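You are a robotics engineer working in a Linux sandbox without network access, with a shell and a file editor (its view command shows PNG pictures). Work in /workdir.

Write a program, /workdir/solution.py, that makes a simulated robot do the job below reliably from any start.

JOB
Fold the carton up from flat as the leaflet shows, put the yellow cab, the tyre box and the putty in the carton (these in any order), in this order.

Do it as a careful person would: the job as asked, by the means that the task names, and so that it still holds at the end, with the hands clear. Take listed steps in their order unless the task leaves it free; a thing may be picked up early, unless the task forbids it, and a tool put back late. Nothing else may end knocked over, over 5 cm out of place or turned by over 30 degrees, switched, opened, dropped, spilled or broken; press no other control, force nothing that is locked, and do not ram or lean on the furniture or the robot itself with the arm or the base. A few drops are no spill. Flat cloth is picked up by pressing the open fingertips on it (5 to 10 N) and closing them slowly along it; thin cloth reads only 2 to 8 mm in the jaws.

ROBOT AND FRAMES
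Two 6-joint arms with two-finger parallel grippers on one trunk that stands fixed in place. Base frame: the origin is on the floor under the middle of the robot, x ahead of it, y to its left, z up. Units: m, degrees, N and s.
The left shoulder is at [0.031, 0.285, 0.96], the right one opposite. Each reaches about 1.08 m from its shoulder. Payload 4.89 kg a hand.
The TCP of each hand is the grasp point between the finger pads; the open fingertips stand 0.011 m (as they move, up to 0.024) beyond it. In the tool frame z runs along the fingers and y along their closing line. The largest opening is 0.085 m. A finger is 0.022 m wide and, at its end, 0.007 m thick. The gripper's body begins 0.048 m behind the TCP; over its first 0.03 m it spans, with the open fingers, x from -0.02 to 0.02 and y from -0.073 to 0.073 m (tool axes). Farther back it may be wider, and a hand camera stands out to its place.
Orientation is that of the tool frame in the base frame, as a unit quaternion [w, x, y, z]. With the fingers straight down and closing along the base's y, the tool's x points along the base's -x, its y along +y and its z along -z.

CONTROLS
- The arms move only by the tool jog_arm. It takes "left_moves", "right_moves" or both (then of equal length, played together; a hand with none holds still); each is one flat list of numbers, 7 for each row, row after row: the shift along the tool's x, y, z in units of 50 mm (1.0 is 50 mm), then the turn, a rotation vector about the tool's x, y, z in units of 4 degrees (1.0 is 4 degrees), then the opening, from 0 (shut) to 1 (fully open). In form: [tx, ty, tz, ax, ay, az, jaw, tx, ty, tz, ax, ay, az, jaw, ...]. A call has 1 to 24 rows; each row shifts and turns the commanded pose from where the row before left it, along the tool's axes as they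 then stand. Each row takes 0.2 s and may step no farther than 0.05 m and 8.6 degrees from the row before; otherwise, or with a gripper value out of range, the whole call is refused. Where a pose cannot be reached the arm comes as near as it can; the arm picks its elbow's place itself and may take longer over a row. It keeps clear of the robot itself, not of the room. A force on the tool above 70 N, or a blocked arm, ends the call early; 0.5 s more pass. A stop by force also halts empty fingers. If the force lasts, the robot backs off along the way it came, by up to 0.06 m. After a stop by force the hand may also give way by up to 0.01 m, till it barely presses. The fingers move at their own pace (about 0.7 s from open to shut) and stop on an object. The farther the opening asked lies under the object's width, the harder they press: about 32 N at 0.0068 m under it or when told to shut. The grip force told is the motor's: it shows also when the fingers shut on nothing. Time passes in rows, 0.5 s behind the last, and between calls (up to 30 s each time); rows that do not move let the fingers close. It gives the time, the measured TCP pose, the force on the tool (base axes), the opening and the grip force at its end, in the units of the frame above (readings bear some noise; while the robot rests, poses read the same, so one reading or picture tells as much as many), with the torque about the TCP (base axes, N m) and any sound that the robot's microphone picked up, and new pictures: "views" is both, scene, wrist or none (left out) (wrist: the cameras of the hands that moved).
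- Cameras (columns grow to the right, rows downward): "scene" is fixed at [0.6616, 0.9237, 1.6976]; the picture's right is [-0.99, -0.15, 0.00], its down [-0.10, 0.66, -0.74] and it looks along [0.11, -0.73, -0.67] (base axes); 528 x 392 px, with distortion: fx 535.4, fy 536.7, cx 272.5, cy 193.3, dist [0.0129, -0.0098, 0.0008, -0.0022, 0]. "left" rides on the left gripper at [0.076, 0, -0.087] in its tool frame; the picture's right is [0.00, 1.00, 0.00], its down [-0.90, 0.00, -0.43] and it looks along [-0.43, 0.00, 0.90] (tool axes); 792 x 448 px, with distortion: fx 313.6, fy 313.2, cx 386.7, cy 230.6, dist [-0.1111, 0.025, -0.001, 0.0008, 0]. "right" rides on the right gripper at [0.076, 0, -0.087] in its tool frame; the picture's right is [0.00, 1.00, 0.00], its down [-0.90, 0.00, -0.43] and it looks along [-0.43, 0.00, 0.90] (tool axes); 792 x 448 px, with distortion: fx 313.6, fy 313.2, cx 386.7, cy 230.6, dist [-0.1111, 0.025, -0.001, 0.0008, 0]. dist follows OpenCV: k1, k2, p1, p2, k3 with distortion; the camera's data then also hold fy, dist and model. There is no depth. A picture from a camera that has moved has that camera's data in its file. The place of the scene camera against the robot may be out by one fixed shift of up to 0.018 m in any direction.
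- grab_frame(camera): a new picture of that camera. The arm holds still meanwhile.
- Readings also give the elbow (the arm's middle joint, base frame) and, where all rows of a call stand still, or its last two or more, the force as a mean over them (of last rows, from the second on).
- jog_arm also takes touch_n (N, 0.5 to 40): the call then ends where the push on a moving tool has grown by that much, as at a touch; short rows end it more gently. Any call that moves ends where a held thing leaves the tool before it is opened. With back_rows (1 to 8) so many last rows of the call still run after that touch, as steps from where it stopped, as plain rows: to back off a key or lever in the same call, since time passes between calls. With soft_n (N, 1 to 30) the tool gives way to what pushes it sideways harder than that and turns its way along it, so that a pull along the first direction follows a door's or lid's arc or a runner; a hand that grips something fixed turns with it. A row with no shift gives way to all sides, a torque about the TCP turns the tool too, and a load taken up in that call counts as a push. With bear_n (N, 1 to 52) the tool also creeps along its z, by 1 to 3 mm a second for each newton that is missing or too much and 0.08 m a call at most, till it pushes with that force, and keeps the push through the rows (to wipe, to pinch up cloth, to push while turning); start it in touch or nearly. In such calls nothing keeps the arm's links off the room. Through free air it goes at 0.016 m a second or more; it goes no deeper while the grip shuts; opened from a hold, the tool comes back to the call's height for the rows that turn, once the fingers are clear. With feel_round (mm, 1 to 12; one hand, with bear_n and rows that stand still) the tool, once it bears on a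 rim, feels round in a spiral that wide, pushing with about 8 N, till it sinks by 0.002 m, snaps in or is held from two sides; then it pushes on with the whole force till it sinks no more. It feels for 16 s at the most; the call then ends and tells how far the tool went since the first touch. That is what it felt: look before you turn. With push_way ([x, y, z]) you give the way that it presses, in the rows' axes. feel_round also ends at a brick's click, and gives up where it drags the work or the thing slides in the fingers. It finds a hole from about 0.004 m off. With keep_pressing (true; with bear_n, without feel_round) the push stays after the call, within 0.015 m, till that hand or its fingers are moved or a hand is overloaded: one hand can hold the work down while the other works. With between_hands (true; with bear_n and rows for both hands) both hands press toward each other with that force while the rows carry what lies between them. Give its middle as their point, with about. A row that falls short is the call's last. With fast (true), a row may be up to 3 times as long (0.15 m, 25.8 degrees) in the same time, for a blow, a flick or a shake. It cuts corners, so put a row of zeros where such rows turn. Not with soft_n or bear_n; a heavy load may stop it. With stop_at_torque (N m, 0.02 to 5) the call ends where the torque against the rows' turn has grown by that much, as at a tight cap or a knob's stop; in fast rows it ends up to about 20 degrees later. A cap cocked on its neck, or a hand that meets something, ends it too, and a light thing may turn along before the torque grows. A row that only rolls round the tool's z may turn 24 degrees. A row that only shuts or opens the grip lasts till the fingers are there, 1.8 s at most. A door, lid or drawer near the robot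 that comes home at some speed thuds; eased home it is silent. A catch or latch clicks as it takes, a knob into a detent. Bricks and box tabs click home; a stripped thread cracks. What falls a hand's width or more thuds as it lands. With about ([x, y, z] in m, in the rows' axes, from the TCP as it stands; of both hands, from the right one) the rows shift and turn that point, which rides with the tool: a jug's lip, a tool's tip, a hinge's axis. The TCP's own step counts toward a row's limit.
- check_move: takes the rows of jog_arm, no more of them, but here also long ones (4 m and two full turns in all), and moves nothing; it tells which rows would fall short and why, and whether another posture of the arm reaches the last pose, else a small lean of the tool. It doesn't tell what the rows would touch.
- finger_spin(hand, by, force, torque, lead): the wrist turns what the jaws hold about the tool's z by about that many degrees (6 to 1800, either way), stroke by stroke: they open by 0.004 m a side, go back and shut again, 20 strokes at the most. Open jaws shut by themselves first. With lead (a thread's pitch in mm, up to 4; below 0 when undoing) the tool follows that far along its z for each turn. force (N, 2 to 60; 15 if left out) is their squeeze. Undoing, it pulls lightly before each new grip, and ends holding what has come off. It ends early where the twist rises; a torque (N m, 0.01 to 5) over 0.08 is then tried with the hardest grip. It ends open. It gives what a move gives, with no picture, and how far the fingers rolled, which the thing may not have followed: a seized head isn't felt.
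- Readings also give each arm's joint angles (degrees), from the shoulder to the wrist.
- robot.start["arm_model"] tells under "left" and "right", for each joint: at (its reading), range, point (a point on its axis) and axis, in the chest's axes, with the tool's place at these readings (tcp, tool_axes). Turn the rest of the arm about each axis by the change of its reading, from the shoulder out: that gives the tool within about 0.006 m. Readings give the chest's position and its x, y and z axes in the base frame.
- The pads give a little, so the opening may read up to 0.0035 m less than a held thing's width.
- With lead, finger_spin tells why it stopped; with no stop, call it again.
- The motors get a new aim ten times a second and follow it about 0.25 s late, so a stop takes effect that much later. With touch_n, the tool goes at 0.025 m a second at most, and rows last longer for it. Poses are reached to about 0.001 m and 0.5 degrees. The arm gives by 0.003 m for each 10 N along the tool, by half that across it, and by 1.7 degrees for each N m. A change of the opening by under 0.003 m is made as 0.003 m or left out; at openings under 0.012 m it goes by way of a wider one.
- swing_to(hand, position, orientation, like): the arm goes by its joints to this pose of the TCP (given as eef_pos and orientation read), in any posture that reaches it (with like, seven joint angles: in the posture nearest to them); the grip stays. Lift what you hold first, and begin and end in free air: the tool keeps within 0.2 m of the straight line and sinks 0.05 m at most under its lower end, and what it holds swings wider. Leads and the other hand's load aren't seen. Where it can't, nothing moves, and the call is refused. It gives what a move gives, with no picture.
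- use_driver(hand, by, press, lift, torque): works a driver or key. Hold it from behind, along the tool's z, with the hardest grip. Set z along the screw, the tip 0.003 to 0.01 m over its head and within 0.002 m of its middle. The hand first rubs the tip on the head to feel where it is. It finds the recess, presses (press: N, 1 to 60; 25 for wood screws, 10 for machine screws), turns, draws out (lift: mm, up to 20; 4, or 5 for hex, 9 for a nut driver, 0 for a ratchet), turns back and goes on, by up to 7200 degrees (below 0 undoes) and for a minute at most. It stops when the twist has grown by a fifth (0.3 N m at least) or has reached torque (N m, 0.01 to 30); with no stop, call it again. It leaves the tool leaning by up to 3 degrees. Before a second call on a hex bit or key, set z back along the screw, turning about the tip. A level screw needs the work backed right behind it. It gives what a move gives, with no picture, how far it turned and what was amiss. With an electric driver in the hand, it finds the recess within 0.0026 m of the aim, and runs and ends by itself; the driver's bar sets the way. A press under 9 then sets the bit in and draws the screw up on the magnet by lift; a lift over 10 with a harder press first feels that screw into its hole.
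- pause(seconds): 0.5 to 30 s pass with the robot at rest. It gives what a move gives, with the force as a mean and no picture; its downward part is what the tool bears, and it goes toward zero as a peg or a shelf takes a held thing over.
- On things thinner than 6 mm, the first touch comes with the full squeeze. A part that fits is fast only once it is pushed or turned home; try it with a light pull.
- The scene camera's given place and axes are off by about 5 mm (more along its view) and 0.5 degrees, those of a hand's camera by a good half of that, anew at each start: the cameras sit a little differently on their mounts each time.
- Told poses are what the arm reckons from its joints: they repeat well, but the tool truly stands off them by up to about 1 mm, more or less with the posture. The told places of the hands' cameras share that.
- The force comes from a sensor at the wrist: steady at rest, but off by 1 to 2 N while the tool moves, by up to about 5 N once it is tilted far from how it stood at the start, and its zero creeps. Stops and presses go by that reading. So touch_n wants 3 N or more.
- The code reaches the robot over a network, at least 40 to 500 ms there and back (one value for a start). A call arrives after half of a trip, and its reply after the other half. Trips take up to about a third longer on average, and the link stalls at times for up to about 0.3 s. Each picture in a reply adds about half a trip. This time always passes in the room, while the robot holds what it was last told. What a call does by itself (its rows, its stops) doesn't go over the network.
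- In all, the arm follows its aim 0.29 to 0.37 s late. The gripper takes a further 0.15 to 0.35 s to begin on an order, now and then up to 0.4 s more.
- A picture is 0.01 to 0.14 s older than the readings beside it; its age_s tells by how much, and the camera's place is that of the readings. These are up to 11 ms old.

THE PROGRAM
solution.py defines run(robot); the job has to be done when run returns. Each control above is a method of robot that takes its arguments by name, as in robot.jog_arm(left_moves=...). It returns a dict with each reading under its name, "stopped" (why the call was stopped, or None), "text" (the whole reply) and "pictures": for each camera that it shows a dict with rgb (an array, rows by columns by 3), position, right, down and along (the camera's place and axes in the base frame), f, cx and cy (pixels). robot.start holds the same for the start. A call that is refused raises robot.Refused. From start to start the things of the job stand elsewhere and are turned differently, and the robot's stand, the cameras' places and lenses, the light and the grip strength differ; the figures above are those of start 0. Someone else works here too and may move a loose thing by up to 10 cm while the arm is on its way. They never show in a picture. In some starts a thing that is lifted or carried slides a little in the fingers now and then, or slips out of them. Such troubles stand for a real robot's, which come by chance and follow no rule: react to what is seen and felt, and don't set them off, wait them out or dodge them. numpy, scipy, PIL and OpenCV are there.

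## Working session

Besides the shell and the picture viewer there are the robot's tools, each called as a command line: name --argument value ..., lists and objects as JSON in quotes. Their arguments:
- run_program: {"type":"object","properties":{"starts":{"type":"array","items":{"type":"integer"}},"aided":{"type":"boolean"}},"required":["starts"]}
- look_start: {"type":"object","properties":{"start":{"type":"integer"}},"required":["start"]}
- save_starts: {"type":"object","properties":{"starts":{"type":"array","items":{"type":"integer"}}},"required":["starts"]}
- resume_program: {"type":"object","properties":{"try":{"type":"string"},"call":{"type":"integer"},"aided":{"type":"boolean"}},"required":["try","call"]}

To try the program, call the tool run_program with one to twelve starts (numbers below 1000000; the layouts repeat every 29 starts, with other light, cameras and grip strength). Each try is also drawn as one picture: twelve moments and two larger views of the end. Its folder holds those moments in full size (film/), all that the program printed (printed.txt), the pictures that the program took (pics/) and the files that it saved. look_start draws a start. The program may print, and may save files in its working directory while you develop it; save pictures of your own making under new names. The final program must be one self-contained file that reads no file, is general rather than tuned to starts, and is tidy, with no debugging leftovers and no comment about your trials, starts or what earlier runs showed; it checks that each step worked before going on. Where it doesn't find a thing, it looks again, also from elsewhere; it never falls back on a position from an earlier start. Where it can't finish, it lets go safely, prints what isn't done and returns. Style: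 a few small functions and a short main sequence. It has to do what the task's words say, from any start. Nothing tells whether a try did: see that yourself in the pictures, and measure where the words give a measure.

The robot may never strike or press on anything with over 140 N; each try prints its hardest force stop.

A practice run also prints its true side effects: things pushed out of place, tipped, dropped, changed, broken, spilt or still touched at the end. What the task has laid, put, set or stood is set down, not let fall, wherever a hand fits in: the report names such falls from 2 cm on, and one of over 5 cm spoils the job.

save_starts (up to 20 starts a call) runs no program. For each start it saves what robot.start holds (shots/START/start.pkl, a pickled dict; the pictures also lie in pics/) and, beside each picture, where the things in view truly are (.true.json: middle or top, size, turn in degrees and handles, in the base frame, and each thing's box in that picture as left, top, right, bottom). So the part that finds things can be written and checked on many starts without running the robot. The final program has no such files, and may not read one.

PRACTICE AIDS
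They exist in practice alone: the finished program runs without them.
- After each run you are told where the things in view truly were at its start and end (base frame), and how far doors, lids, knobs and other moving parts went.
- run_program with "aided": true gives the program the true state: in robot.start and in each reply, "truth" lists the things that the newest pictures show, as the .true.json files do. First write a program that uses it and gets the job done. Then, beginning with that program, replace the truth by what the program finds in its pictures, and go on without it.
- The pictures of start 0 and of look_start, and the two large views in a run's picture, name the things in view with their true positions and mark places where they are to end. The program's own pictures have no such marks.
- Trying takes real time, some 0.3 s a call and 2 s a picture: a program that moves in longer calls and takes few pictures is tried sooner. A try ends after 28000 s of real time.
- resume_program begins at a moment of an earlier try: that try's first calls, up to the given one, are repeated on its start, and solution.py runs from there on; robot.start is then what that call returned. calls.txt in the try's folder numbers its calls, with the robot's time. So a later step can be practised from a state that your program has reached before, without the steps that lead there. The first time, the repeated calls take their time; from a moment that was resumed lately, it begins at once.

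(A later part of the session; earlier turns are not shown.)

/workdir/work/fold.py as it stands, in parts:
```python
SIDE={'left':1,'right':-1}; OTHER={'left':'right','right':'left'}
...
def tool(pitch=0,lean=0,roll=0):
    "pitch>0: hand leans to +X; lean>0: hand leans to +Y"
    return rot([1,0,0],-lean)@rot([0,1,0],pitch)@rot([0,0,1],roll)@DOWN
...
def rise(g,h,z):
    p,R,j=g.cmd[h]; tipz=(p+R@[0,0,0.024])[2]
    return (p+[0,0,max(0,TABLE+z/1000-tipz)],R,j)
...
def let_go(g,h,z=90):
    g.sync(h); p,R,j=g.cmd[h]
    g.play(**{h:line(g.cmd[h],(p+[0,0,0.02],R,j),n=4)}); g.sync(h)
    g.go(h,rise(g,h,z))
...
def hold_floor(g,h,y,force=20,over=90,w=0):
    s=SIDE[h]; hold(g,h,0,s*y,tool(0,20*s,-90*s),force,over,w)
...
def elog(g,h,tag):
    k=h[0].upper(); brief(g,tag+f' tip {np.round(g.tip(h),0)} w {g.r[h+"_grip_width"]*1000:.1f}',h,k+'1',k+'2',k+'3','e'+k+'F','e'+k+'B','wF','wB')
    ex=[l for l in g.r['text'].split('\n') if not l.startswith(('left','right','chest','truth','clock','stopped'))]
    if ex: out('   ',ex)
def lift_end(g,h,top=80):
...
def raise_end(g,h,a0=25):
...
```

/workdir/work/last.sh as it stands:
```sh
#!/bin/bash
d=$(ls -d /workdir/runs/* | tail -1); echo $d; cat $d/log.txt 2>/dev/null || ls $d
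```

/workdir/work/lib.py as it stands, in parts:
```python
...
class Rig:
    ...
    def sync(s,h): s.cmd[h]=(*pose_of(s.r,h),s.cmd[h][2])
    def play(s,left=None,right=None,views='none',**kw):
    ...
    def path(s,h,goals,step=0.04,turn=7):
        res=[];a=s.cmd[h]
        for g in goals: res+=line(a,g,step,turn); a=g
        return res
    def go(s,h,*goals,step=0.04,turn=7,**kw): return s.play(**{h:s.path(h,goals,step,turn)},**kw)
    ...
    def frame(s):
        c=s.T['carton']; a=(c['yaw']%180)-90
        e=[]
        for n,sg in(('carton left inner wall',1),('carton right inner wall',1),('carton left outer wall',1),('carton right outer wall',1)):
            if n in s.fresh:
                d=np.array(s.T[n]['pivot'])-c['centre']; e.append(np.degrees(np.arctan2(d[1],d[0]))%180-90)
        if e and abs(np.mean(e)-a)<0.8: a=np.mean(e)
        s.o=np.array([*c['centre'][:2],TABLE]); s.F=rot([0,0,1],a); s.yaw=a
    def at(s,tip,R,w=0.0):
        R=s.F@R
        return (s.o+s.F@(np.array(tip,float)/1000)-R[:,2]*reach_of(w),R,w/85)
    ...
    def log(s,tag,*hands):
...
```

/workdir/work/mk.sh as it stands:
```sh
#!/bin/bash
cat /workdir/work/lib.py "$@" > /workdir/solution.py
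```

```bash
cd /workdir; ls runs; for r in 020 021 022 023 024 025 026 027; do echo == $r; cat runs/${r}_*/log.txt | cut -c1-260; done
```

```text
003_start0
004_start9
005_start9
006_start9
007_start9
008_start9
009_start9
010_start9
011_start9
012_start9
013_start9
014_start9
015_start9
016_start9
017_start9
018_start9
019_start9
020_start9
021_start9
022_start9
023_start9
024_start9
025_start9
026_start9
027_start9
== 020
[1] w 7 tip [  -1. -104.   35.] w 13.7: F [-0.6  6.1 -0.3] R1=89.4 R2=73.8 R3=98.9 eRF=89.6 eRB=89.6 wF=None wB=91.2 C [-1. -1.  2.] yaw 0 tilt 0
    grip 13.2
['clock: 273.3']
[2] w 4 tip [   0. -106.   35.] w 9.7: F [-2.4  2.   0.1] R1=90.0 R2=69.1 R3=110.9 eRF=89.6 eRB=89.6 wF=None wB=91.3 C [-0. -2.  2.] yaw 0 tilt 0
    grip 18.5
['clock: 275.9']
[3] w 4 tip [   0. -106.   33.] w 9.7: F [-0.9 -0.7  1. ] R1=90.0 R2=69.0 R3=111.0 eRF=89.6 eRB=89.6 wF=None wB=91.4 C [-1. -2.  2.] yaw 0 tilt 0
    grip 17.5
['clock: 277.7']
[4] w 4 tip [   0. -106.   33.] w 9.7: F [-3.  -2.4  4.3] R1=90.0 R2=69.0 R3=111.0 eRF=89.7 eRB=89.7 wF=None wB=91.4 C [-0. -2.  1.] yaw 0 tilt 0
    grip 18.8
['clock: 279.5']
[5] open tip [   0. -106.   33.] w 30.8: F [-0.3  1.5  0.7] R1=88.9 R2=65.6 R3=93.9 eRF=89.6 eRB=89.6 wF=91.4 wB=None C [-0. -2.  2.] yaw 0 tilt 0
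[6] up tip [ -0. -51. 100.] w 30.4: F [-0.6  0.6  0.3] R1=87.6 R2=59.3 R3=81.2 eRF=89.5 eRB=89.5 wF=91.4 wB=91.5 C [-1. -2.  3.] yaw 0 tilt 1
[9] free tip [  0. -51. 100.] w 30.4: F [-0.4  0.1  0.3] R1=53.3 R2=45.3 R3=65.2 eRF=82.7 eRB=81.9 wF=78.1 wB=79.7 C [-1. -2.  1.] yaw 0 tilt 0
== 021
[1] u 77 tip [  0. -98.  29.] w 43.7: F [-1.5  1.8  2.5] R1=87.8 R2=79.1 R3=66.9 eRF=89.5 eRB=89.5 wF=91.3 wB=91.3 C [0. 0. 1.] yaw 0 tilt 0
[2] u 83 tip [   1. -104.   25.] w 41.3: F [-0.5  2.1  1.3] R1=88.4 R2=78.2 R3=79.9 eRF=89.5 eRB=89.5 wF=91.2 wB=91.2 C [0. 0. 1.] yaw 0 tilt 0
[3] u 89 tip [   1. -109.   22.] w 41.3: F [-0.5  2.8  1.4] R1=88.9 R2=78.3 R3=88.1 eRF=89.6 eRB=89.6 wF=None wB=91.2 C [0. 0. 1.] yaw 0 tilt 0
[4] u 94 tip [   1. -113.   21.] w 42.1: F [-1.1  6.6  4.3] R1=89.1 R2=78.5 R3=91.1 eRF=89.6 eRB=89.6 wF=None wB=91.2 C [0. 0. 1.] yaw 0 tilt 0
[5] u 98 tip [   1. -115.   21.] w 42.9: F [-1.4  9.8  7.6] R1=89.1 R2=78.5 R3=91.1 eRF=89.6 eRB=89.6 wF=None wB=91.2 C [-1. -2.  1.] yaw 0 tilt 0
[6] u 100 tip [   1. -118.   18.] w 42.9: F [-0.4  8.2  5.4] R1=89.1 R2=78.5 R3=91.2 eRF=89.6 eRB=89.6 wF=None wB=91.2 C [-1. -6.  1.] yaw 0 tilt 0
[7] u 101.5 tip [   1. -118.   17.] w 42.9: F [-1.5  9.1  7.7] R1=89.1 R2=78.5 R3=91.2 eRF=89.6 eRB=89.6 wF=None wB=91.2 C [-1. -6.  1.] yaw 0 tilt 0
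[8] u 103 tip [   1. -121.   13.] w 42.5: F [-0.9  6.7  5.3] R1=89.1 R2=78.4 R3=91.3 eRF=89.6 eRB=89.6 wF=None wB=91.2 C [ -2. -10.   1.] yaw 1 tilt 0
[9] u 104 tip [   1. -121.   13.] w 42.9: F [-1.3  8.5  7.2] R1=89.1 R2=78.4 R3=91.4 eRF=89.6 eRB=89.6 wF=None wB=91.2 C [ -2. -10.   1.] yaw 1 tilt 0
[10] back tip [   1. -102.   14.] w 42.9: F [-0.8 -5.2  2. ] R1=90.4 R2=75.7 R3=78.7 eRF=90.1 eRB=90.1 wF=91.2 wB=91.2 C [-2. -9.  3.] yaw 1 tilt 1
== 022
[1] w18 tip [   1. -100.   32.] w 19.1: F [-0.9  2.3  0.1] R1=88.8 R2=76.0 R3=87.7 eRF=None eRB=None wF=91.3 wB=91.3 C [0. 0. 2.] yaw 0 tilt 0
[2] lean 3 grip 1.6 tip [   1. -102.   32.] w 18.3: F [0.5 2.5 0.6] R1=89.0 R2=75.0 R3=91.8 eRF=None eRB=None wF=91.3 wB=91.3 C [0. 0. 2.] yaw 0 tilt 0 STOP stopped in row 6 (right hand): the held thing left the tool; the commanded pose 
[3] lean 6 grip 2.0 tip [  -0. -103.   34.] w 18.7: F [-1.4  3.2  0.5] R1=89.1 R2=74.5 R3=94.3 eRF=None eRB=None wF=91.3 wB=91.3 C [-1.  0.  2.] yaw 0 tilt 0
[4] lean 9 grip 1.9 tip [  -0. -105.   35.] w 18.3: F [-0.7  4.7 -0.8] R1=89.3 R2=73.8 R3=97.9 eRF=None eRB=None wF=91.3 wB=91.3 C [-1. -1.  3.] yaw 0 tilt 1
[5] lean 12 grip 2.8 tip [   0. -106.   35.] w 18.7: F [-1.4  3.8 -0.2] R1=89.4 R2=72.9 R3=100.4 eRF=None eRB=None wF=91.3 wB=91.3 C [-1. -1.  2.] yaw 0 tilt 1
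[6] lean 15 grip 4.7 tip [   0. -107.   36.] w 19.9: F [-1.6  3.8  0.4] R1=89.5 R2=72.2 R3=101.8 eRF=None eRB=None wF=91.3 wB=91.3 C [-1. -1.  3.] yaw 0 tilt 1
[7] lean 18 grip 5.8 tip [   0. -108.   36.] w 20.3: F [-0.5  4.3  0.5] R1=89.6 R2=71.5 R3=103.2 eRF=None eRB=None wF=91.3 wB=91.3 C [-1. -2.  2.] yaw 0 tilt 1
[8] lean 21 grip 5.1 tip [   0. -110.   36.] w 19.9: F [-2.1  3.3  0.3] R1=89.8 R2=69.9 R3=108.4 eRF=None eRB=None wF=91.3 wB=91.3 C [-1. -2.  2.] yaw 0 tilt 0
[9] lean 24 grip 5.2 tip [   0. -111.   36.] w 20.3: F [-1.6  0.   1.7] R1=90.0 R2=69.4 R3=110.6 eRF=None eRB=None wF=91.3 wB=91.3 C [-1. -2.  2.] yaw 0 tilt 0
[10] lean 21 grip 2.6 tip [  -0. -110.   36.] w 18.7: F [-1.4  1.   0.7] R1=90.0 R2=68.5 R3=111.2 eRF=None eRB=None wF=91.3 wB=91.4 C [-1. -2.  2.] yaw 0 tilt 0
[11] lean 18 grip 1.7 tip [  -0. -109.   36.] w 18.3: F [-2.6 -0.3  0.6] R1=89.9 R2=68.1 R3=109.6 eRF=None eRB=None wF=91.3 wB=91.4 C [-1. -2.  2.] yaw 0 tilt 0
[12] lean 15 grip 1.1 tip [  -0. -108.   35.] w 18.3: F [-1.   1.7  0.4] R1=89.9 R2=68.1 R3=107.7 eRF=None eRB=None wF=91.3 wB=91.4 C [-1. -2.  2.] yaw 0 tilt 0
[13] lean 12 grip 1.7 tip [  -0. -107.   35.] w 18.3: F [-1.2  1.5  0.5] R1=89.7 R2=67.9 R3=105.3 eRF=None eRB=None wF=91.3 wB=91.4 C [-1. -2.  2.] yaw 0 tilt 0
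[14] lean 9 grip 1.3 tip [   0. -106.   35.] w 18.3: F [-2.7  0.2  0.8] R1=89.6 R2=67.6 R3=103.3 eRF=None eRB=None wF=91.3 wB=91.4 C [-1. -2.  2.] yaw 0 tilt 0
[15] lean 6 grip 0.7 tip [  -0. -105.   34.] w 17.9: F [-0.1  1.2  0.7] R1=89.5 R2=67.3 R3=101.5 eRF=None eRB=None wF=91.3 wB=91.4 C [-1. -2.  2.] yaw 0 tilt 0
[16] open tip [  -0. -104.   34.] w 40.2: F [-0.5  1.5  1. ] R1=88.5 R2=62.3 R3=87.8 eRF=89.6 eRB=None wF=91.4 wB=91.4 C [-1. -2.  1.] yaw 0 tilt 0
== 023
[1] w14 tip [   0. -102.   33.] w 14.4: F [-0.3  3.9  0.1] R1=89.2 R2=75.9 R3=95.0 eRF=None eRB=None wF=91.2 wB=91.2 C [0. 0. 1.] yaw 0 tilt 0
[2] shut grip 17.0 tip [   0. -103.   33.] w 12.5: F [0.9 0.2 0.6] R1=89.6 R2=71.4 R3=103.2 eRF=None eRB=None wF=91.2 wB=91.3 C [0. 0. 1.] yaw 0 tilt 0 STOP stopped in row 3 (right hand): the held thing left the tool; the commanded pose 
[3] z 32 grip 14.0 tip [   0. -104.   33.] w 9.4: F [0.3 3.1 3.2] R1=90.0 R2=69.4 R3=110.6 eRF=None eRB=None wF=91.3 wB=91.3 C [0. 0. 1.] yaw 0 tilt 0
[4] z 29 grip 14.5 tip [   0. -104.   33.] w 9.4: F [-0.5  3.3  8.1] R1=90.0 R2=69.3 R3=110.7 eRF=None eRB=None wF=91.3 wB=91.3 C [0. 0. 1.] yaw 0 tilt 0
[5] z 26 grip 13.9 tip [   0. -104.   33.] w 9.4: F [-2.3  2.5 14.3] R1=90.0 R2=69.3 R3=110.7 eRF=None eRB=None wF=91.3 wB=91.4 C [0. 0. 1.] yaw 0 tilt 0
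[6] z 23 grip 14.2 tip [   0. -104.   31.] w 9.4: F [-1.8  2.1 17.1] R1=90.0 R2=69.3 R3=110.7 eRF=None eRB=None wF=91.3 wB=91.4 C [0. 0. 1.] yaw 0 tilt 0
[7] z 20 grip 14.8 tip [   1. -104.   28.] w 9.4: F [-1.8  2.7 17. ] R1=90.0 R2=69.4 R3=110.7 eRF=None eRB=None wF=91.3 wB=91.4 C [0. 0. 1.] yaw 0 tilt 0
[8] z 17 grip 14.5 tip [   1. -104.   25.] w 9.4: F [-2.2  2.1 17. ] R1=90.0 R2=69.4 R3=110.7 eRF=None eRB=None wF=91.3 wB=91.4 C [0. 0. 1.] yaw 0 tilt 0
[9] z 14 grip 14.6 tip [   1. -104.   22.] w 9.4: F [-0.1  1.7 17. ] R1=90.0 R2=69.4 R3=110.7 eRF=None eRB=None wF=91.3 wB=91.4 C [0. 0. 1.] yaw 0 tilt 0
[10] open tip [  -1. -105.   16.] w 41.0: F [-0.9  1.3  0.7] R1=89.1 R2=65.8 R3=96.9 eRF=89.6 eRB=None wF=91.3 wB=91.4 C [0. 0. 2.] yaw 0 tilt 0
[11] up tip [  0. -50. 100.] w 40.6: F [-0.6  0.8  0.5] R1=87.7 R2=58.6 R3=82.3 eRF=None eRB=None wF=91.4 wB=91.5 C [0. 0. 2.] yaw 0 tilt 0
== 024
[1] 76 71 tip [ -0. -75.  72.] w 0.0: F [-1.5  1.5  3.2] R1=87.1 R2=54.3 R3=32.8 eRF=90.0 eRB=90.0 wF=92.0 wB=92.0 C [0. 0. 1.] yaw 0 tilt 0
[2] 82 68 tip [  0. -80.  69.] w 0.0: F [-1.3  1.1  3.3] R1=81.7 R2=63.8 R3=32.8 eRF=90.0 eRB=90.0 wF=92.0 wB=92.0 C [0. 0. 1.] yaw 0 tilt 0
[3] 90 67 tip [  0. -89.  67.] w 0.0: F [-0.6  1.1  2.8] R1=73.4 R2=71.0 R3=32.8 eRF=90.0 eRB=90.0 wF=None wB=92.0 C [0. 0. 1.] yaw 0 tilt 0
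[4] 96 66 tip [  0. -95.  66.] w 0.0: F [0.6 1.  2.7] R1=67.8 R2=75.0 R3=32.8 eRF=90.0 eRB=90.0 wF=None wB=92.0 C [0. 0. 1.] yaw 0 tilt 0
[5] 96 64 tip [  0. -95.  64.] w 0.0: F [0.5 1.2 2.8] R1=67.4 R2=78.4 R3=32.8 eRF=90.0 eRB=89.9 wF=None wB=92.0 C [0. 0. 1.] yaw 0 tilt 0
[6] 96 62 tip [  0. -95.  64.] w 0.0: F [-0.4  0.7  6.4] R1=67.4 R2=79.0 R3=32.8 eRF=90.0 eRB=89.9 wF=None wB=92.0 C [0. 0. 1.] yaw 0 tilt 0
[7] 96 60 tip [  0. -95.  64.] w 0.0: F [-1.   0.4  9.1] R1=67.4 R2=79.0 R3=32.8 eRF=90.0 eRB=89.9 wF=None wB=92.0 C [0. 0. 1.] yaw 0 tilt 0
[8] held tip [ -0. -95.  64.] w 0.0: F [-0.7  1.   9.1] R1=67.5 R2=79.0 R3=32.7 eRF=89.9 eRB=89.9 wF=None wB=92.0 C [0. 0. 1.] yaw 0 tilt 0
[9] back tip [  0. -72.  65.] w 0.0: F [-0.  -0.9  1.7] R1=72.7 R2=78.1 R3=29.3 eRF=89.1 eRB=89.1 wF=92.0 wB=92.0 C [0. 0. 1.] yaw 0 tilt 0
[10] open tip [  0. -92.  66.] w 40.6: F [-0.9  1.9  2.4] R1=72.6 R2=77.9 R3=27.8 eRF=89.1 eRB=89.1 wF=None wB=92.0 C [0. 0. 1.] yaw 0 tilt 0
[11] down tip [  1. -87.  49.] w 52.3: F [-2.2 11.9 27.5] R1=78.9 R2=22.0 R3=100.9 eRF=89.3 eRB=89.3 wF=91.9 wB=91.9 C [0. 0. 1.] yaw 0 tilt 0
[12] w18 tip [  1. -92.  48.] w 49.1: F [-1.5 16.5 24.8] R1=81.1 R2=19.0 R3=106.4 eRF=89.4 eRB=89.4 wF=91.8 wB=91.9 C [0. 0. 1.] yaw 0 tilt 0
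[13] lean 3 grip 9.6 tip [  1. -94.  47.] w 49.5: F [-1.9 14.9 22.1] R1=82.7 R2=17.4 R3=110.3 eRF=89.4 eRB=89.4 wF=91.8 wB=91.8 C [-1. -2.  1.] yaw 0 tilt 0
[14] lean 6 grip 6.9 tip [  1. -97.  46.] w 48.8: F [-1.4 14.4 18.2] R1=84.1 R2=17.1 R3=113.2 eRF=89.4 eRB=89.4 wF=91.7 wB=91.7 C [-1. -5.  1.] yaw 0 tilt 0
[15] lean 9 grip 6.8 tip [  1. -99.  45.] w 48.8: F [ 0.9 13.2 15.9] R1=85.1 R2=17.5 R3=115.4 eRF=89.5 eRB=89.5 wF=91.7 wB=91.7 C [-1. -6.  1.] yaw 0 tilt 0
[16] lean 12 grip 0.0 tip [  -1. -104.   36.] w 21.1: F [-0.   4.3  2.5] R1=87.1 R2=40.7 R3=104.8 eRF=89.5 eRB=89.5 wF=None wB=91.5 C [ -2. -20.   1.] yaw 0 tilt 0 STOP stopped in row 6 (right hand): the held thing left the tool; the commanded pose 
[17] lean 15 grip 0.1 tip [   0. -108.   35.] w 21.5: F [-0.2  5.5  1.8] R1=87.4 R2=41.4 R3=105.5 eRF=89.5 eRB=89.5 wF=None wB=91.5 C [ -2. -21.   1.] yaw 1 tilt 0
[18] lean 18 grip 0.0 tip [   0. -108.   36.] w 21.1: F [-0.8  6.6  1.9] R1=87.4 R2=41.9 R3=105.6 eRF=89.5 eRB=89.5 wF=None wB=91.5 C [ -2. -21.   1.] yaw 1 tilt 0
[19] lean 21 grip 0.0 tip [   0. -110.   36.] w 21.1: F [-0.6  4.8  2.1] R1=87.7 R2=41.8 R3=107.1 eRF=89.5 eRB=89.5 wF=None wB=91.5 C [ -2. -22.   1.] yaw 1 tilt 0
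[20] lean 24 grip 0.1 tip [  -0. -111.   37.] w 21.1: F [-1.6  6.2  0.2] R1=87.9 R2=42.2 R3=108.2 eRF=89.5 eRB=89.5 wF=None wB=91.5 C [ -2. -22.   2.] yaw 1 tilt 0
[21] lean 27 grip 0.1 tip [   0. -112.   37.] w 21.1: F [-1.6  4.2  2.3] R1=88.1 R2=42.7 R3=109.1 eRF=89.5 eRB=89.5 wF=None wB=91.5 C [ -2. -22.   1.] yaw 1 tilt 0
[22] open tip [  -0. -107.   36.] w 43.7: F [-0.4  2.9  3.9] R1=86.6 R2=48.4 R3=95.2 eRF=None eRB=89.5 wF=91.5 wB=91.5 C [ -2. -34.   1.] yaw 1 tilt 0
== 025
[2] 68 tip [   0. -102.   68.] w 0.0: F [-0.4  0.4  0.7] R1=86.8 R2=55.1 R3=76.0 eRF=None eRB=None wF=91.5 wB=91.5 C [-1.  0.  2.] yaw 0 tilt 0
[3] 65 tip [   0. -102.   67.] w 0.0: F [-1.2 -0.4  5.2] R1=86.6 R2=54.9 R3=74.2 eRF=None eRB=None wF=91.5 wB=91.5 C [-1.  0.  1.] yaw 0 tilt 0
[4] 62 tip [   0. -102.   67.] w 0.0: F [-2.4 -1.  10.6] R1=86.4 R2=56.9 R3=70.8 eRF=None eRB=None wF=91.5 wB=91.5 C [-1.  0.  1.] yaw 0 tilt 0
[5] 59 tip [   0. -102.   66.] w 0.0: F [-3.6 -0.3 14.9] R1=86.1 R2=67.0 R3=66.6 eRF=None eRB=None wF=91.4 wB=91.4 C [-1.  0.  1.] yaw 0 tilt 0
[6] 56 tip [   0. -102.   65.] w 0.0: F [-4.5 -1.6 19.1] R1=86.1 R2=70.8 R3=66.2 eRF=None eRB=None wF=91.4 wB=91.4 C [-1.  0.  1.] yaw 0 tilt 0
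[7] held tip [   0. -101.   65.] w 0.0: F [-4.1 -0.5 18.8] R1=86.4 R2=72.1 R3=65.7 eRF=None eRB=None wF=91.3 wB=91.4 C [-1.  0.  1.] yaw 0 tilt 0
[8] back tip [   0. -102.   80.] w 0.0: F [-0.5  0.3  0.5] R1=86.2 R2=61.4 R3=69.0 eRF=None eRB=None wF=91.5 wB=91.5 C [-1.  0.  2.] yaw 0 tilt 0
[10] down tip [  0. -93.  35.] w 42.9: F [-0.1  1.   1.7] R1=86.5 R2=54.9 R3=82.0 eRF=None eRB=None wF=91.4 wB=91.5 C [-1.  0.  1.] yaw 0 tilt 0
[11] w18 tip [   0. -100.   33.] w 17.9: F [-0.5  3.2 -0.2] R1=89.9 R2=58.4 R3=105.5 eRF=None eRB=None wF=91.4 wB=91.4 C [-1.  0.  2.] yaw 0 tilt 0 STOP stopped in row 13 (right hand): the held thing left the tool; the commanded pose
[12] lean 3 grip 0.7 tip [   0. -102.   33.] w 17.9: F [-1.6  3.2  0. ] R1=89.7 R2=60.9 R3=106.2 eRF=None eRB=None wF=91.4 wB=91.4 C [-1.  0.  2.] yaw 0 tilt 0
[13] lean 6 grip 1.6 tip [   0. -104.   34.] w 18.3: F [-1.5  3.  -0.4] R1=89.6 R2=62.4 R3=107.3 eRF=None eRB=None wF=91.4 wB=91.4 C [-1.  0.  2.] yaw 0 tilt 0
[14] lean 9 grip 0.5 tip [   0. -105.   34.] w 17.9: F [-0.2  2.8  0. ] R1=89.6 R2=63.1 R3=108.5 eRF=None eRB=None wF=91.4 wB=91.4 C [-1. -1.  2.] yaw 0 tilt 0
[15] lean 12 grip 1.5 tip [  -0. -107.   35.] w 18.3: F [-0.6  3.1  0.1] R1=89.8 R2=63.4 R3=110.5 eRF=None eRB=None wF=91.4 wB=91.4 C [-1. -1.  2.] yaw 0 tilt 0
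[16] lean 15 grip 0.8 tip [   0. -107.   35.] w 17.9: F [-1.1  2.8  0.1] R1=89.9 R2=63.8 R3=111.5 eRF=None eRB=None wF=91.4 wB=91.4 C [-1. -1.  2.] yaw 0 tilt 0
[17] lean 18 grip 0.4 tip [  -0. -109.   35.] w 18.3: F [-1.5  3.2  0.8] R1=90.0 R2=64.4 R3=113.3 eRF=None eRB=None wF=91.4 wB=91.4 C [-1. -1.  1.] yaw 0 tilt 0
[18] lean 21 grip 1.2 tip [   0. -110.   36.] w 18.3: F [-1.6  2.6  0.1] R1=90.2 R2=65.0 R3=114.8 eRF=None eRB=None wF=91.4 wB=91.4 C [-1. -1.  2.] yaw 0 tilt 0
[19] lean 24 grip 4.3 tip [  -0. -111.   37.] w 19.9: F [-2.   2.8  0.5] R1=90.2 R2=65.0 R3=114.8 eRF=None eRB=None wF=91.4 wB=91.4 C [-1. -2.  2.] yaw 0 tilt 0
[20] lean 27 grip 6.4 tip [   0. -112.   37.] w 20.7: F [-1.8  4.8  0.5] R1=90.2 R2=65.0 R3=114.8 eRF=None eRB=None wF=91.4 wB=91.4 C [-1. -2.  2.] yaw 0 tilt 0
[21] open tip [  -0. -107.   35.] w 40.2: F [-0.8  1.6  0.4] R1=88.5 R2=60.7 R3=91.6 eRF=89.6 eRB=None wF=91.4 wB=91.4 C [-1. -2.  2.] yaw 0 tilt 0
== 026
[1] keep tip [  1. 108.  41.] w 60.1: F [-0.3  0.8  8.9] L1=0.0 L2=0.1 L3=-0.0 eLF=83.7 eLB=82.3 wF=92.0 wB=92.0 C [0. 0. 1.] yaw 0 tilt 0
[2] 70 65 tip [  0. -70.  65.] w 0.0: F [-2.5  0.7  3.6] R1=90.4 R2=62.2 R3=32.0 eRF=90.0 eRB=None wF=85.7 wB=86.0 C [0. 0. 1.] yaw 0 tilt 0
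[3] 68 55 tip [  1. -68.  56.] w 0.0: F [-0.6 -0.2  3.4] R1=90.4 R2=78.2 R3=31.6 eRF=90.0 eRB=None wF=85.7 wB=86.0 C [0. 0. 1.] yaw 0 tilt 0
[4] 68 45 tip [  1. -68.  45.] w 0.0: F [0.1 0.5 3. ] R1=90.3 R2=93.2 R3=31.3 eRF=89.9 eRB=None wF=85.6 wB=86.0 C [0. 0. 1.] yaw 0 tilt 0
[5] 72 38 tip [  0. -71.  39.] w 0.0: F [-0.9  2.2  4.4] R1=89.6 R2=98.4 R3=36.8 eRF=89.6 eRB=None wF=86.0 wB=86.0 C [0. 0. 1.] yaw 0 tilt 0
[6] 78 37 tip [ -0. -76.  37.] w 0.0: F [-0.4  5.3  1.4] R1=89.3 R2=98.2 R3=47.7 eRF=89.5 eRB=None wF=86.3 wB=86.1 C [-1. -1.  1.] yaw 0 tilt 0
[7] 83 37 tip [ -1. -81.  37.] w 0.0: F [-0.7  5.2  2.5] R1=88.8 R2=98.0 R3=53.3 eRF=89.5 eRB=None wF=86.4 wB=86.2 C [-1. -2.  1.] yaw 0 tilt 0
[8] 87 37 tip [ -0. -84.  37.] w 0.0: F [-0.   6.1  0. ] R1=88.9 R2=97.9 R3=54.7 eRF=89.5 eRB=None wF=86.6 wB=86.6 C [-0. -5.  1.] yaw 0 tilt 0
[9] 90 37 tip [ -1. -88.  37.] w 0.0: F [0.5 5.3 1.4] R1=88.9 R2=98.1 R3=55.4 eRF=89.5 eRB=None wF=87.3 wB=87.4 C [-0. -9.  1.] yaw 0 tilt 0
[10] 90 34 tip [ -1. -88.  35.] w 0.0: F [-0.8  3.3  4.3] R1=88.9 R2=98.3 R3=56.4 eRF=89.5 eRB=None wF=87.3 wB=87.5 C [-0. -9.  1.] yaw 0 tilt 0
[11] 90 31 tip [ -0. -88.  32.] w 0.0: F [-0.4  3.   4.1] R1=89.0 R2=98.3 R3=59.5 eRF=89.5 eRB=None wF=87.3 wB=87.5 C [-0. -9.  1.] yaw 0 tilt 0
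[12] 90 28 tip [  0. -88.  29.] w 0.0: F [-0.5  3.5  4. ] R1=89.1 R2=98.4 R3=61.8 eRF=89.5 eRB=None wF=87.4 wB=87.6 C [-0. -9.  1.] yaw 0 tilt 0
[13] 90 25 tip [  0. -88.  26.] w 0.0: F [-0.6  4.   4.9] R1=89.1 R2=94.9 R3=67.4 eRF=89.5 eRB=None wF=87.5 wB=87.7 C [-0. -9.  1.] yaw 0 tilt 0
[14] 90 22 tip [  0. -88.  25.] w 0.0: F [0.3 5.5 6.6] R1=89.1 R2=94.9 R3=67.4 eRF=89.5 eRB=None wF=87.5 wB=87.7 C [-0. -9.  1.] yaw 0 tilt 0
[15] 90 19 tip [  0. -87.  23.] w 0.0: F [-0.6  6.9  8.7] R1=89.1 R2=94.9 R3=67.4 eRF=89.5 eRB=None wF=87.5 wB=87.7 C [ -0. -10.   1.] yaw 0 tilt 0
[16] back tip [ -0. -60.  50.] w 0.0: F [-0.4  0.2  0.9] R1=80.0 R2=71.8 R3=45.1 eRF=88.6 eRB=None wF=87.5 wB=87.8 C [ -0. -10.   2.] yaw 0 tilt 0
== 027
[1] open tip [  0. -93.  75.] w 43.3: F [0.6 0.9 2.3] R1=88.7 R2=50.3 R3=31.5 eRF=89.5 eRB=89.5 wF=None wB=89.0 C [0. 0. 1.] yaw 0 tilt 0
[2] z 59 tip [  0. -93.  59.] w 43.7: F [0.6 0.9 3.1] R1=87.0 R2=72.4 R3=32.7 eRF=89.4 eRB=89.4 wF=88.5 wB=89.1 C [0. 0. 1.] yaw 0 tilt 0
[3] z 47 tip [  0. -93.  47.] w 43.7: F [0.1 1.  2.7] R1=89.9 R2=87.3 R3=32.7 eRF=89.6 eRB=89.6 wF=88.5 wB=89.2 C [0. 0. 1.] yaw 0 tilt 0
[4] z 35 tip [  0. -92.  36.] w 43.7: F [-0.1  1.2  3. ] R1=89.9 R2=98.9 R3=33.2 eRF=89.6 eRB=89.6 wF=88.6 wB=89.2 C [0. 0. 1.] yaw 0 tilt 0
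[5] w 36 grip 1.3 tip [ -0. -94.  33.] w 37.1: F [-0.4  3.4  1.8] R1=89.8 R2=99.1 R3=40.1 eRF=89.6 eRB=89.6 wF=88.6 wB=89.2 C [0. 0. 1.] yaw 0 tilt 0
[6] w 30 grip 1.4 tip [  0. -96.  32.] w 30.8: F [-0.7  3.3  1.4] R1=89.6 R2=98.8 R3=45.9 eRF=89.6 eRB=89.6 wF=88.6 wB=89.2 C [-0. -1.  1.] yaw 0 tilt 0
[7] w 24 grip 2.0 tip [ -0. -99.  32.] w 25.0: F [-0.1  3.8  1. ] R1=89.5 R2=98.8 R3=53.3 eRF=89.6 eRB=89.6 wF=88.7 wB=89.2 C [-0. -2.  1.] yaw 0 tilt 0
[8] w 18 grip 2.6 tip [   0. -102.   32.] w 19.9: F [-0.9  0.6  0.8] R1=89.4 R2=98.6 R3=61.6 eRF=89.6 eRB=89.6 wF=88.7 wB=89.2 C [-0. -2.  1.] yaw 0 tilt 0
[9] w 14 grip 12.6 tip [  -0. -102.   32.] w 19.1: F [-0.1  3.5  0.3] R1=89.1 R2=98.0 R3=63.3 eRF=89.5 eRB=89.5 wF=88.7 wB=89.2 C [-0. -2.  1.] yaw 0 tilt 0
[10] w 10 grip 25.1 tip [  -0. -104.   33.] w 19.1: F [-0.5  3.9  0.8] R1=89.1 R2=96.5 R3=65.3 eRF=89.5 eRB=89.5 wF=88.7 wB=89.3 C [-1. -4.  1.] yaw 0 tilt 0
[11] w 6 grip 24.6 tip [  -0. -104.   33.] w 19.1: F [-0.6  3.6  1.1] R1=89.1 R2=96.1 R3=65.7 eRF=89.5 eRB=89.5 wF=88.7 wB=89.3 C [-1. -4.  1.] yaw 0 tilt 0
[12] down tip [  -0. -104.   32.] w 18.7: F [-6.6  0.4 21.9] R1=89.1 R2=96.1 R3=65.9 eRF=89.5 eRB=89.5 wF=88.7 wB=89.3 C [-0. -4.  1.] yaw 0 tilt 0
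[13] open tip [   0. -104.   29.] w 40.2: F [0.3 1.9 0.8] R1=88.7 R2=94.3 R3=55.0 eRF=89.5 eRB=89.5 wF=88.7 wB=89.4 C [-0. -4.  1.] yaw 0 tilt 0
[14] up tip [ -0. -50.  99.] w 40.2: F [-0.4  0.3  0. ] R1=None R2=57.9 R3=37.1 eRF=86.4 eRB=87.1 wF=88.8 wB=89.6 C [-0. -4.  2.] yaw 0 tilt 0
```

```bash
cd /workdir; python - <<'E'
import json
t=json.load(open('shots/9/pics/000_scene.true.json')) if __import__('os').path.exists('shots/9/pics/000_scene.true.json') else None
import os
print(os.listdir('shots/9'),os.listdir('shots/9/pics'))
for x in t if isinstance(t,list) else t.get('things',t): print(x)
E
```

```text
['start.pkl', 'pics'] ['000_scene.png', '000_left.json', '000_left.png', '000_scene.json', '000_scene.true.json', '000_right.true.json', '000_right.png', '000_left.true.json', '000_right.json']
{'name': 'carton', 'centre': [0.761, 0.04, 0.741], 'size': [0.216, 0.133, 0.003], 'yaw': -85.0, 'tilt': 0, 'foot_top_z': [0.74, 0.743], 'box': [133, 137, 243, 230]}
{'name': 'yellow cab', 'centre': [0.935, -0.376, 0.767], 'size': [0.075, 0.058, 0.054], 'yaw': 93.0, 'tilt': 0, 'foot_top_z': [0.74, 0.794], 'box': [360, 197, 404, 239]}
{'name': 'carton inside', 'top': [0.765, 0.04, 0.743], 'size': [0.172, 0.106], 'yaw': -85.0}
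{'name': 'tyre box', 'centre': [0.698, -0.318, 0.758], 'size': [0.07, 0.046, 0.036], 'yaw': -69.0, 'tilt': 0, 'foot_top_z': [0.74, 0.776], 'box': [283, 279, 321, 309]}
{'name': 'putty', 'centre': [0.895, -0.157, 0.759], 'size': [0.044, 0.044, 0.038], 'yaw': 13.0, 'tilt': 0, 'foot_top_z': [0.74, 0.778], 'box': [281, 169, 301, 192]}
{'name': 'carton left front ear', 'centre': [0.653, 0.166, 0.741], 'handles': [[0.655, 0.191, 0.741]], 'moves': 'turns', 'axis': [1.0, 0.08, 0.0], 'pivot': [0.654, 0.136, 0.741], 'now': 0.0, 'shut_open': [90.0, 0.0], 'box': [101, 174, 133, 207]}
{'name': 'carton front wall', 'centre': [0.663, 0.031, 0.741], 'moves': 'turns', 'axis': [-0.08, 1.0, 0.0], 'pivot': [0.695, 0.034, 0.741], 'now': 0.0, 'shut_open': [90.0, 0.0], 'box': [119, 185, 212, 254]}
{'name': 'carton right front ear', 'centre': [0.676, -0.103, 0.741], 'handles': [[0.682, -0.127, 0.741]], 'moves': 'turns', 'axis': [-1.0, -0.08, 0.0], 'pivot': [0.671, -0.073, 0.741], 'now': 0.0, 'shut_open': [90.0, 0.0], 'box': [198, 231, 233, 260]}
{'name': 'carton right inner wall', 'centre': [0.778, -0.169, 0.741], 'handles': [[0.78, -0.192, 0.741]], 'moves': 'turns', 'axis': [-1.0, -0.08, 0.0], 'pivot': [0.776, -0.138, 0.741], 'now': 0.0, 'shut_open': [90.0, 0.0], 'box': [240, 197, 291, 256]}
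{'name': 'carton left wall top', 'centre': [0.747, 0.214, 0.741], 'moves': 'turns', 'axis': [1.0, 0.08, 0.0], 'pivot': [0.747, 0.21, 0.741], 'now': 0.0, 'shut_open': [90.0, 0.0], 'box': [109, 125, 142, 170]}
{'name': 'carton left outer wall', 'centre': [0.749, 0.179, 0.741], 'moves': 'turns', 'axis': [1.0, 0.08, 0.0], 'pivot': [0.752, 0.147, 0.741], 'now': 0.0, 'shut_open': [90.0, 0.0], 'box': [111, 125, 164, 184]}
{'name': 'carton left inner wall', 'centre': [0.744, 0.248, 0.741], 'handles': [[0.742, 0.271, 0.741]], 'moves': 'turns', 'axis': [1.0, 0.08, 0.0], 'pivot': [0.746, 0.217, 0.741], 'now': 0.0, 'shut_open': [90.0, 0.0], 'box': [89, 114, 139, 168]}
{'name': 'carton right wall top', 'centre': [0.775, -0.135, 0.741], 'moves': 'turns', 'axis': [-1.0, -0.08, 0.0], 'pivot': [0.775, -0.131, 0.741], 'now': 0.0, 'shut_open': [90.0, 0.0], 'box': [238, 195, 268, 243]}
{'name': 'carton right outer wall', 'centre': [0.772, -0.1, 0.741], 'moves': 'turns', 'axis': [-1.0, -0.08, 0.0], 'pivot': [0.77, -0.068, 0.741], 'now': 0.0, 'shut_open': [90.0, 0.0], 'box': [213, 181, 267, 244]}
```

```bash
cd /workdir/work; cat > e1.py <<'E'
def run(robot):
    g=Rig(robot); g.frame()
    h='right'; o=OTHER[h]; s=SIDE[h]; R=tool()
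    g.cmd[o]=(*g.cmd[o][:2],53/85)
    def P(u,z,w): return g.at([0,s*(u+w/2),z],R,w)
    g.play(**{h:[P(72,75,w) for w in (5,10,10,15,20,20,25,30,30,35,40,42,42)]}); elog(g,h,'open')
    g.go(h,P(72,35,42),step=0.004); elog(g,h,f'z 35')
    g.play(**{h:[P(u,z,w) for u,z,w in ((73,31,42),(75,27,38),(76,23,38),(78,19,34),(79,15,34),(79,13,34))]}); elog(g,h,'low')
    for w in (30,26,22,18,14,10,6):
        u=110.5-max(w,10)
        g.play(**{h:[g.at([0,s*(u+max(w,10)/2),13],R,w)]*3}); elog(g,h,f'w {w} grip {g.r[h+"_gripper_force"]}')
    for w in (13,16,19,40):
        g.play(**{h:[g.at([0,s*105,13],R,w)]*3}); elog(g,h,f'w {w} grip {g.r[h+"_gripper_force"]}')
    g.go(h,g.at([0,s*104.5,90],R,40),g.at([0,s*50,100],R,40),views='wrist'); elog(g,h,f'up')
E
./mk.sh fold.py e1.py
```

```text
(no output)
```

resume_program --try "019_start9" --call 86 --aided true

```text
start 9: the program ran to its end; ended at 278 s after 15 calls; force stops 0; side effects: spares left front ear is still touched; spares left back ear is still touched; picture: runs/028_start9/film.png
truly, at the start (base frame, m): carton middle [0.761, 0.04, 0.741], turned -85.0 degrees; yellow cab middle [0.935, -0.376, 0.767], turned 93.0 degrees; carton inside top [0.765, 0.04, 0.743], turned -85.0 degrees; tyre box middle [0.698, -0.318, 0.758], turned -69.0 degrees; putty middle [0.895, -0.157, 0.759], turned 13.0 degrees; carton left front ear middle [0.653, 0.166, 0.741], turned to 0.0 degrees (shut 90.0, open 0.0); carton front wall middle [0.663, 0.031, 0.741], turned to 0.0 degrees (shut 90.0, open 0.0); carton right front ear middle [0.676, -0.103, 0.741], turned to 0.0 degrees (shut 90.0, open 0.0); carton right inner wall middle [0.778, -0.169, 0.741], turned to 0.0 degrees (shut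 90.0, open 0.0); carton left wall top middle [0.747, 0.214, 0.741], turned to 0.0 degrees (shut 90.0, open 0.0); carton left outer wall middle [0.749, 0.179, 0.741], turned to 0.0 degrees (shut 90.0, open 0.0); carton left inner wall middle [0.744, 0.248, 0.741], turned to 0.0 degrees (shut 90.0, open 0.0); carton right wall top middle [0.775, -0.135, 0.741], turned to 0.0 degrees (shut 90.0, open 0.0); carton right outer wall middle [0.772, -0.1, 0.741], turned to 0.0 degrees (shut 90.0, open 0.0)
truly, at the end (base frame, m): carton middle [0.653, 0.067, 0.742], turned -89.0 degrees; yellow cab middle [0.935, -0.376, 0.767], turned 93.0 degrees; carton inside top [0.657, 0.067, 0.743], turned -89.0 degrees; tyre box middle [0.698, -0.318, 0.758], turned -69.0 degrees; putty middle [0.895, -0.157, 0.759], turned 13.0 degrees; carton left back ear middle [0.689, 0.178, 0.772], turned to 78.2 degrees (shut 90.0, open 0.0); carton left front ear middle [0.613, 0.176, 0.772], turned to 79.8 degrees (shut 90.0, open 0.0); carton right wall top middle [0.654, -0.039, 0.805], turned to 79.6 degrees (shut 90.0, open 0.0); carton left outer wall middle [0.651, 0.207, 0.742], turned to 0.4 degrees (shut 90.0, open 0.0); carton left wall top middle [0.65, 0.242, 0.742], turned to 0.1 degrees (shut 90.0, open 0.0); carton right inner wall middle [0.654, -0.035, 0.775], turned to 99.6 degrees (shut 90.0, open 0.0); carton right outer wall middle [0.654, -0.042, 0.773], turned to 89.6 degrees (shut 90.0, open 0.0); carton right front ear middle [0.617, -0.039, 0.772], turned to 89.6 degrees (shut 90.0, open 0.0); carton back wall middle [0.719, 0.068, 0.773], turned to 89.6 degrees (shut 90.0, open 0.0); carton front wall middle [0.585, 0.066, 0.773], turned to 88.7 degrees (shut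 90.0, open 0.0); carton left inner wall middle [0.65, 0.276, 0.742], turned to -0.0 degrees (shut 90.0, open 0.0)
truly, parts that move: carton left front ear turns from 90 (shut) to 0 (open) degrees: 0 at the start, 0 to 83.8 on the way, 79.8 at the end; carton front wall turns from 90 (shut) to 0 (open) degrees: 0 at the start, 0 to 88.7 on the way, 88.7 at the end; carton right front ear turns from 90 (shut) to 0 (open) degrees: 0 at the start, 0 to 90 on the way, 89.6 at the end; carton right inner wall turns from 90 (shut) to 0 (open) degrees: 0 at the start, 0 to 108.4 on the way, 99.6 at the end; carton left wall top turns from 90 (shut) to 0 (open) degrees: 0 at the start, 0 to 0.1 on the way, 0.1 at the end; carton left outer wall turns from 90 (shut) to 0 (open) degrees: 0 at the start, 0 to 0.4 on the way, 0.4 at the end; carton left inner wall turns from 90 (shut) to 0 (open) degrees: 0 at the start, 0 to 0 on the way, -0 at the end; carton right wall top turns from 90 (shut) to 0 (open) degrees: 0 at the start, 0 to 99.3 on the way, 79.6 at the end
```

```bash
cd /workdir/work; ./last.sh | cut -c1-240
```

```text
/workdir/runs/028_start9
[1] open tip [  0. -93.  75.] w 43.7: F [0.7 1.  2.4] R1=88.2 R2=50.6 R3=31.8 eRF=89.5 eRB=None wF=88.5 wB=89.1 C [0. 0. 1.] yaw 0 tilt 0
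[2] z 35 tip [  0. -93.  35.] w 43.7: F [-0.7  1.3  3. ] R1=90.1 R2=99.1 R3=33.4 eRF=89.7 eRB=None wF=88.6 wB=89.2 C [0. 0. 1.] yaw 0 tilt 0
[3] low tip [  0. -95.  13.] w 34.3: F [-0.4  2.3  2.6] R1=90.0 R2=99.3 R3=56.8 eRF=89.7 eRB=None wF=88.6 wB=89.2 C [0. 0. 1.] yaw 0 tilt 0
[4] w 30 grip 0.9 tip [ -0. -95.  12.] w 30.8: F [-0.3  2.3  1.2] R1=90.0 R2=99.2 R3=58.8 eRF=89.6 eRB=None wF=88.6 wB=89.2 C [0. 0. 1.] yaw 0 tilt 0
[5] w 26 grip 1.9 tip [  0. -97.  12.] w 26.9: F [-0.3  3.2  0.3] R1=89.5 R2=98.6 R3=62.0 eRF=89.6 eRB=None wF=88.6 wB=89.3 C [-0. -1.  1.] yaw 0 tilt 0
[6] w 22 grip 8.6 tip [  0. -99.  12.] w 25.7: F [-0.7  3.1  0.4] R1=89.1 R2=96.4 R3=65.3 eRF=89.5 eRB=None wF=88.6 wB=89.3 C [-0. -2.  2.] yaw 0 tilt 0
[7] w 18 grip 10.9 tip [   0. -101.   12.] w 22.2: F [-0.9  0.1  1. ] R1=89.0 R2=86.6 R3=79.1 eRF=89.5 eRB=None wF=88.6 wB=89.3 C [-0. -3.  2.] yaw 0 tilt 0
[8] w 14 grip 13.9 tip [   1. -102.   13.] w 19.9: F [-0.7  3.   0.8] R1=89.0 R2=80.8 R3=87.7 eRF=89.5 eRB=None wF=88.6 wB=89.3 C [-0. -3.  2.] yaw 0 tilt 0
[9] w 10 grip 13.0 tip [   0. -106.   12.] w 9.4: F [-0.8 -2.7  0.9] R1=89.9 R2=71.7 R3=108.4 eRF=89.6 eRB=None wF=88.6 wB=89.6 C [-0. -2.  1.] yaw 0 tilt 0
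[10] w 6 grip 12.6 tip [   0. -106.   12.] w 9.4: F [-0.9 -2.5  0.7] R1=89.9 R2=71.8 R3=108.3 eRF=89.6 eRB=None wF=88.6 wB=89.6 C [-0. -2.  1.] yaw 0 tilt 0
[11] w 13 grip 0.2 tip [   0. -105.   12.] w 12.9: F [-0.1  0.2  0.5] R1=89.7 R2=78.5 R3=100.7 eRF=89.6 eRB=None wF=88.7 wB=89.6 C [-0. -2.  2.] yaw 0 tilt 0
[12] w 16 grip 0.0 tip [  -0. -105.   12.] w 15.6: F [-0.2  0.8  0.4] R1=89.7 R2=78.9 R3=100.4 eRF=89.6 eRB=None wF=88.7 wB=89.6 C [-0. -2.  1.] yaw 0 tilt 0
[13] w 19 grip 0.0 tip [  -0. -105.   13.] w 18.7: F [-0.2  0.7  0.3] R1=89.7 R2=79.2 R3=100.1 eRF=89.6 eRB=None wF=88.7 wB=89.6 C [-0. -2.  1.] yaw 0 tilt 0
[14] w 40 grip 0.0 tip [  -0. -105.   12.] w 39.8: F [-0.8  0.5  0.5] R1=89.6 R2=79.4 R3=99.8 eRF=89.6 eRB=None wF=88.7 wB=89.6 C [-0. -2.  1.] yaw 0 tilt 0
[15] up tip [  0. -50.  99.] w 39.8: F [-0.9  0.2  0.3] R1=89.6 R2=79.6 R3=99.6 eRF=89.6 eRB=None wF=88.7 wB=89.6 C [-0. -2.  2.] yaw 0 tilt 0
```

```bash
cd /workdir/work; tail -3 ../runs/028_start9/calls.txt | cut -c1-200; cat >> fold.py <<'E'
def lock_end(g,h):
    s=SIDE[h]; R=tool()
    def P(u,z,w): return g.at([0,s*(u+w/2),z],R,w)
    g.play(**{h:[P(72,75,w) for w in (5,10,10,15,20,20,25,30,30,35,40,42,42)]}); elog(g,h,'open')
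    g.go(h,P(72,35,42),step=0.004); elog(g,h,f'z 35')
    g.play(**{h:[P(u,z,w) for u,z,w in ((73,31,42),(75,27,38),(76,23,38),(78,19,34),(79,15,34),(79,13,34))]}); elog(g,h,'low')
    for w in (26,18,14,10,6):
        u=110.5-max(w,10)
        g.play(**{h:[g.at([0,s*(u+max(w,10)/2),13],R,w)]*3}); elog(g,h,f'w {w} grip {g.r[h+"_gripper_force"]}')
    for w in (13,16,19,40):
        g.play(**{h:[g.at([0,s*105,13],R,w)]*3}); elog(g,h,f'w {w} grip {g.r[h+"_gripper_force"]}')
    g.go(h,g.at([0,s*104.5,90],R,40)); elog(g,h,f'up')
def press_ridge(g,h,force=20):
    s=SIDE[h]; R=tool()
    g.play(**{h:[g.at([0,s*103,85],R,0)]*5})
    g.go(h,g.at([0,s*103,70],R,0)); g.sync(h)
    g.play(**{h:[g.cmd[h]]*10},bear_n=force); elog(g,h,'ridge')
    g.play(**{h:[g.cmd[h]]*20},bear_n=force); elog(g,h,'ridge')
    let_go(g,h,100); elog(g,h,'free')
E
cat > e1.py <<'E'
def run(robot):
    g=Rig(robot); g.frame()
    h='right'; o=OTHER[h]; s=SIDE[h]; R=tool()
    g.cmd[o]=(*g.cmd[o][:2],53/85)
    g.go(o,rise(g,o,100)); elog(g,h,'ears free'); g.frame()
    press_ridge(g,h)
    hold_floor(g,'right',35,30,w=60)
    h='left'
    g.go(h,(*g.cmd[h][:2],0)); g.frame()
    lift_end(g,h); raise_end(g,h)
    let_go(g,'right',100); g.go('right',g.at([0,-200,150],tool())); g.frame()
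    lock_end(g,h); press_ridge(g,h)
    g.go(h,g.at([0,0,200],tool(),85),views='both'); g.log('end',h)
E
./mk.sh fold.py e1.py
```

```text
99 273.9 s jog_arm
100 275.6 s jog_arm
101 277.4 s jog_arm
```

resume_program --try "028_start9" --call 101 --aided true

```text
start 9: the program crashed; ended at 280 s after 2 calls; force stops 0; side effects: none; picture: runs/029_start9/film.png
truly, at the start (base frame, m): carton middle [0.761, 0.04, 0.741], turned -85.0 degrees; yellow cab middle [0.935, -0.376, 0.767], turned 93.0 degrees; carton inside top [0.765, 0.04, 0.743], turned -85.0 degrees; tyre box middle [0.698, -0.318, 0.758], turned -69.0 degrees; putty middle [0.895, -0.157, 0.759], turned 13.0 degrees; carton left front ear middle [0.653, 0.166, 0.741], turned to 0.0 degrees (shut 90.0, open 0.0); carton front wall middle [0.663, 0.031, 0.741], turned to 0.0 degrees (shut 90.0, open 0.0); carton right front ear middle [0.676, -0.103, 0.741], turned to 0.0 degrees (shut 90.0, open 0.0); carton right inner wall middle [0.778, -0.169, 0.741], turned to 0.0 degrees (shut 90.0, open 0.0); carton left wall top middle [0.747, 0.214, 0.741], turned to 0.0 degrees (shut 90.0, open 0.0); carton left outer wall middle [0.749, 0.179, 0.741], turned to 0.0 degrees (shut 90.0, open 0.0); carton left inner wall middle [0.744, 0.248, 0.741], turned to 0.0 degrees (shut 90.0, open 0.0); carton right wall top middle [0.775, -0.135, 0.741], turned to 0.0 degrees (shut 90.0, open 0.0); carton right outer wall middle [0.772, -0.1, 0.741], turned to 0.0 degrees (shut 90.0, open 0.0)
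truly, at the end (base frame, m): carton middle [0.653, 0.067, 0.741], turned -89.0 degrees; yellow cab middle [0.935, -0.376, 0.767], turned 93.0 degrees; carton inside top [0.657, 0.067, 0.743], turned -89.0 degrees; tyre box middle [0.698, -0.318, 0.758], turned -69.0 degrees; putty middle [0.895, -0.157, 0.759], turned 13.0 degrees; carton right wall top middle [0.654, -0.039, 0.805], turned to 79.8 degrees (shut 90.0, open 0.0); carton left front ear middle [0.611, 0.176, 0.775], turned to 79.8 degrees (shut 90.0, open 0.0); carton left back ear middle [0.689, 0.178, 0.772], turned to 78.2 degrees (shut 90.0, open 0.0); carton right inner wall middle [0.654, -0.035, 0.775], turned to 99.5 degrees (shut 90.0, open 0.0); carton right outer wall middle [0.654, -0.042, 0.773], turned to 89.6 degrees (shut 90.0, open 0.0); carton right front ear middle [0.614, -0.039, 0.775], turned to 89.6 degrees (shut 90.0, open 0.0); carton back wall middle [0.719, 0.068, 0.773], turned to 89.5 degrees (shut 90.0, open 0.0); carton left outer wall middle [0.651, 0.207, 0.742], turned to 0.4 degrees (shut 90.0, open 0.0); carton front wall middle [0.583, 0.066, 0.773], turned to 84.0 degrees (shut 90.0, open 0.0); carton left wall top middle [0.65, 0.242, 0.742], turned to 0.1 degrees (shut 90.0, open 0.0); carton left inner wall middle [0.65, 0.276, 0.742], turned to -0.0 degrees (shut 90.0, open 0.0)
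truly, parts that move: carton left front ear turns from 90 (shut) to 0 (open) degrees: 0 at the start, 0 to 83.7 on the way, 79.8 at the end; carton front wall turns from 90 (shut) to 0 (open) degrees: 0 at the start, 0 to 88.7 on the way, 84 at the end; carton right front ear turns from 90 (shut) to 0 (open) degrees: 0 at the start, 0 to 89.7 on the way, 89.6 at the end; carton right inner wall turns from 90 (shut) to 0 (open) degrees: 0 at the start, 0 to 108.4 on the way, 99.5 at the end; carton left wall top turns from 90 (shut) to 0 (open) degrees: 0 at the start, 0 to 0.1 on the way, 0.1 at the end; carton left outer wall turns from 90 (shut) to 0 (open) degrees: 0 at the start, 0 to 0.4 on the way, 0.4 at the end; carton left inner wall turns from 90 (shut) to 0 (open) degrees: 0 at the start, 0 to 0 on the way, -0 at the end; carton right wall top turns from 90 (shut) to 0 (open) degrees: 0 at the start, 0 to 99.3 on the way, 79.8 at the end
Traceback (most recent call last):
  File "solution.py", line 244, in run
    press_ridge(g,h)
    ~~~~~~~~~~~^^^^^
  File "solution.py", line 234, in press_ridge
    g.play(**{h:[g.at([0,s*103,85],R,0)]*5})
    ~~~~~~^^^^^^^^^^^^^^^^^^^^^^^^^^^^^^^^^^
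  File "solution.py", line 42, in play
    s.r=s.robot.jog_arm(**a,views=views if i+24>=n else 'none',**kw); s.note(); s.n+=1
        ~~~~~~~~~~~~~~~^^^^^^^^^^^^^^^^^^^^^^^^^^^^^^^^^^^^^^^^^^^^^
Refused: row 1 steps farther than a row can; nothing moved
```

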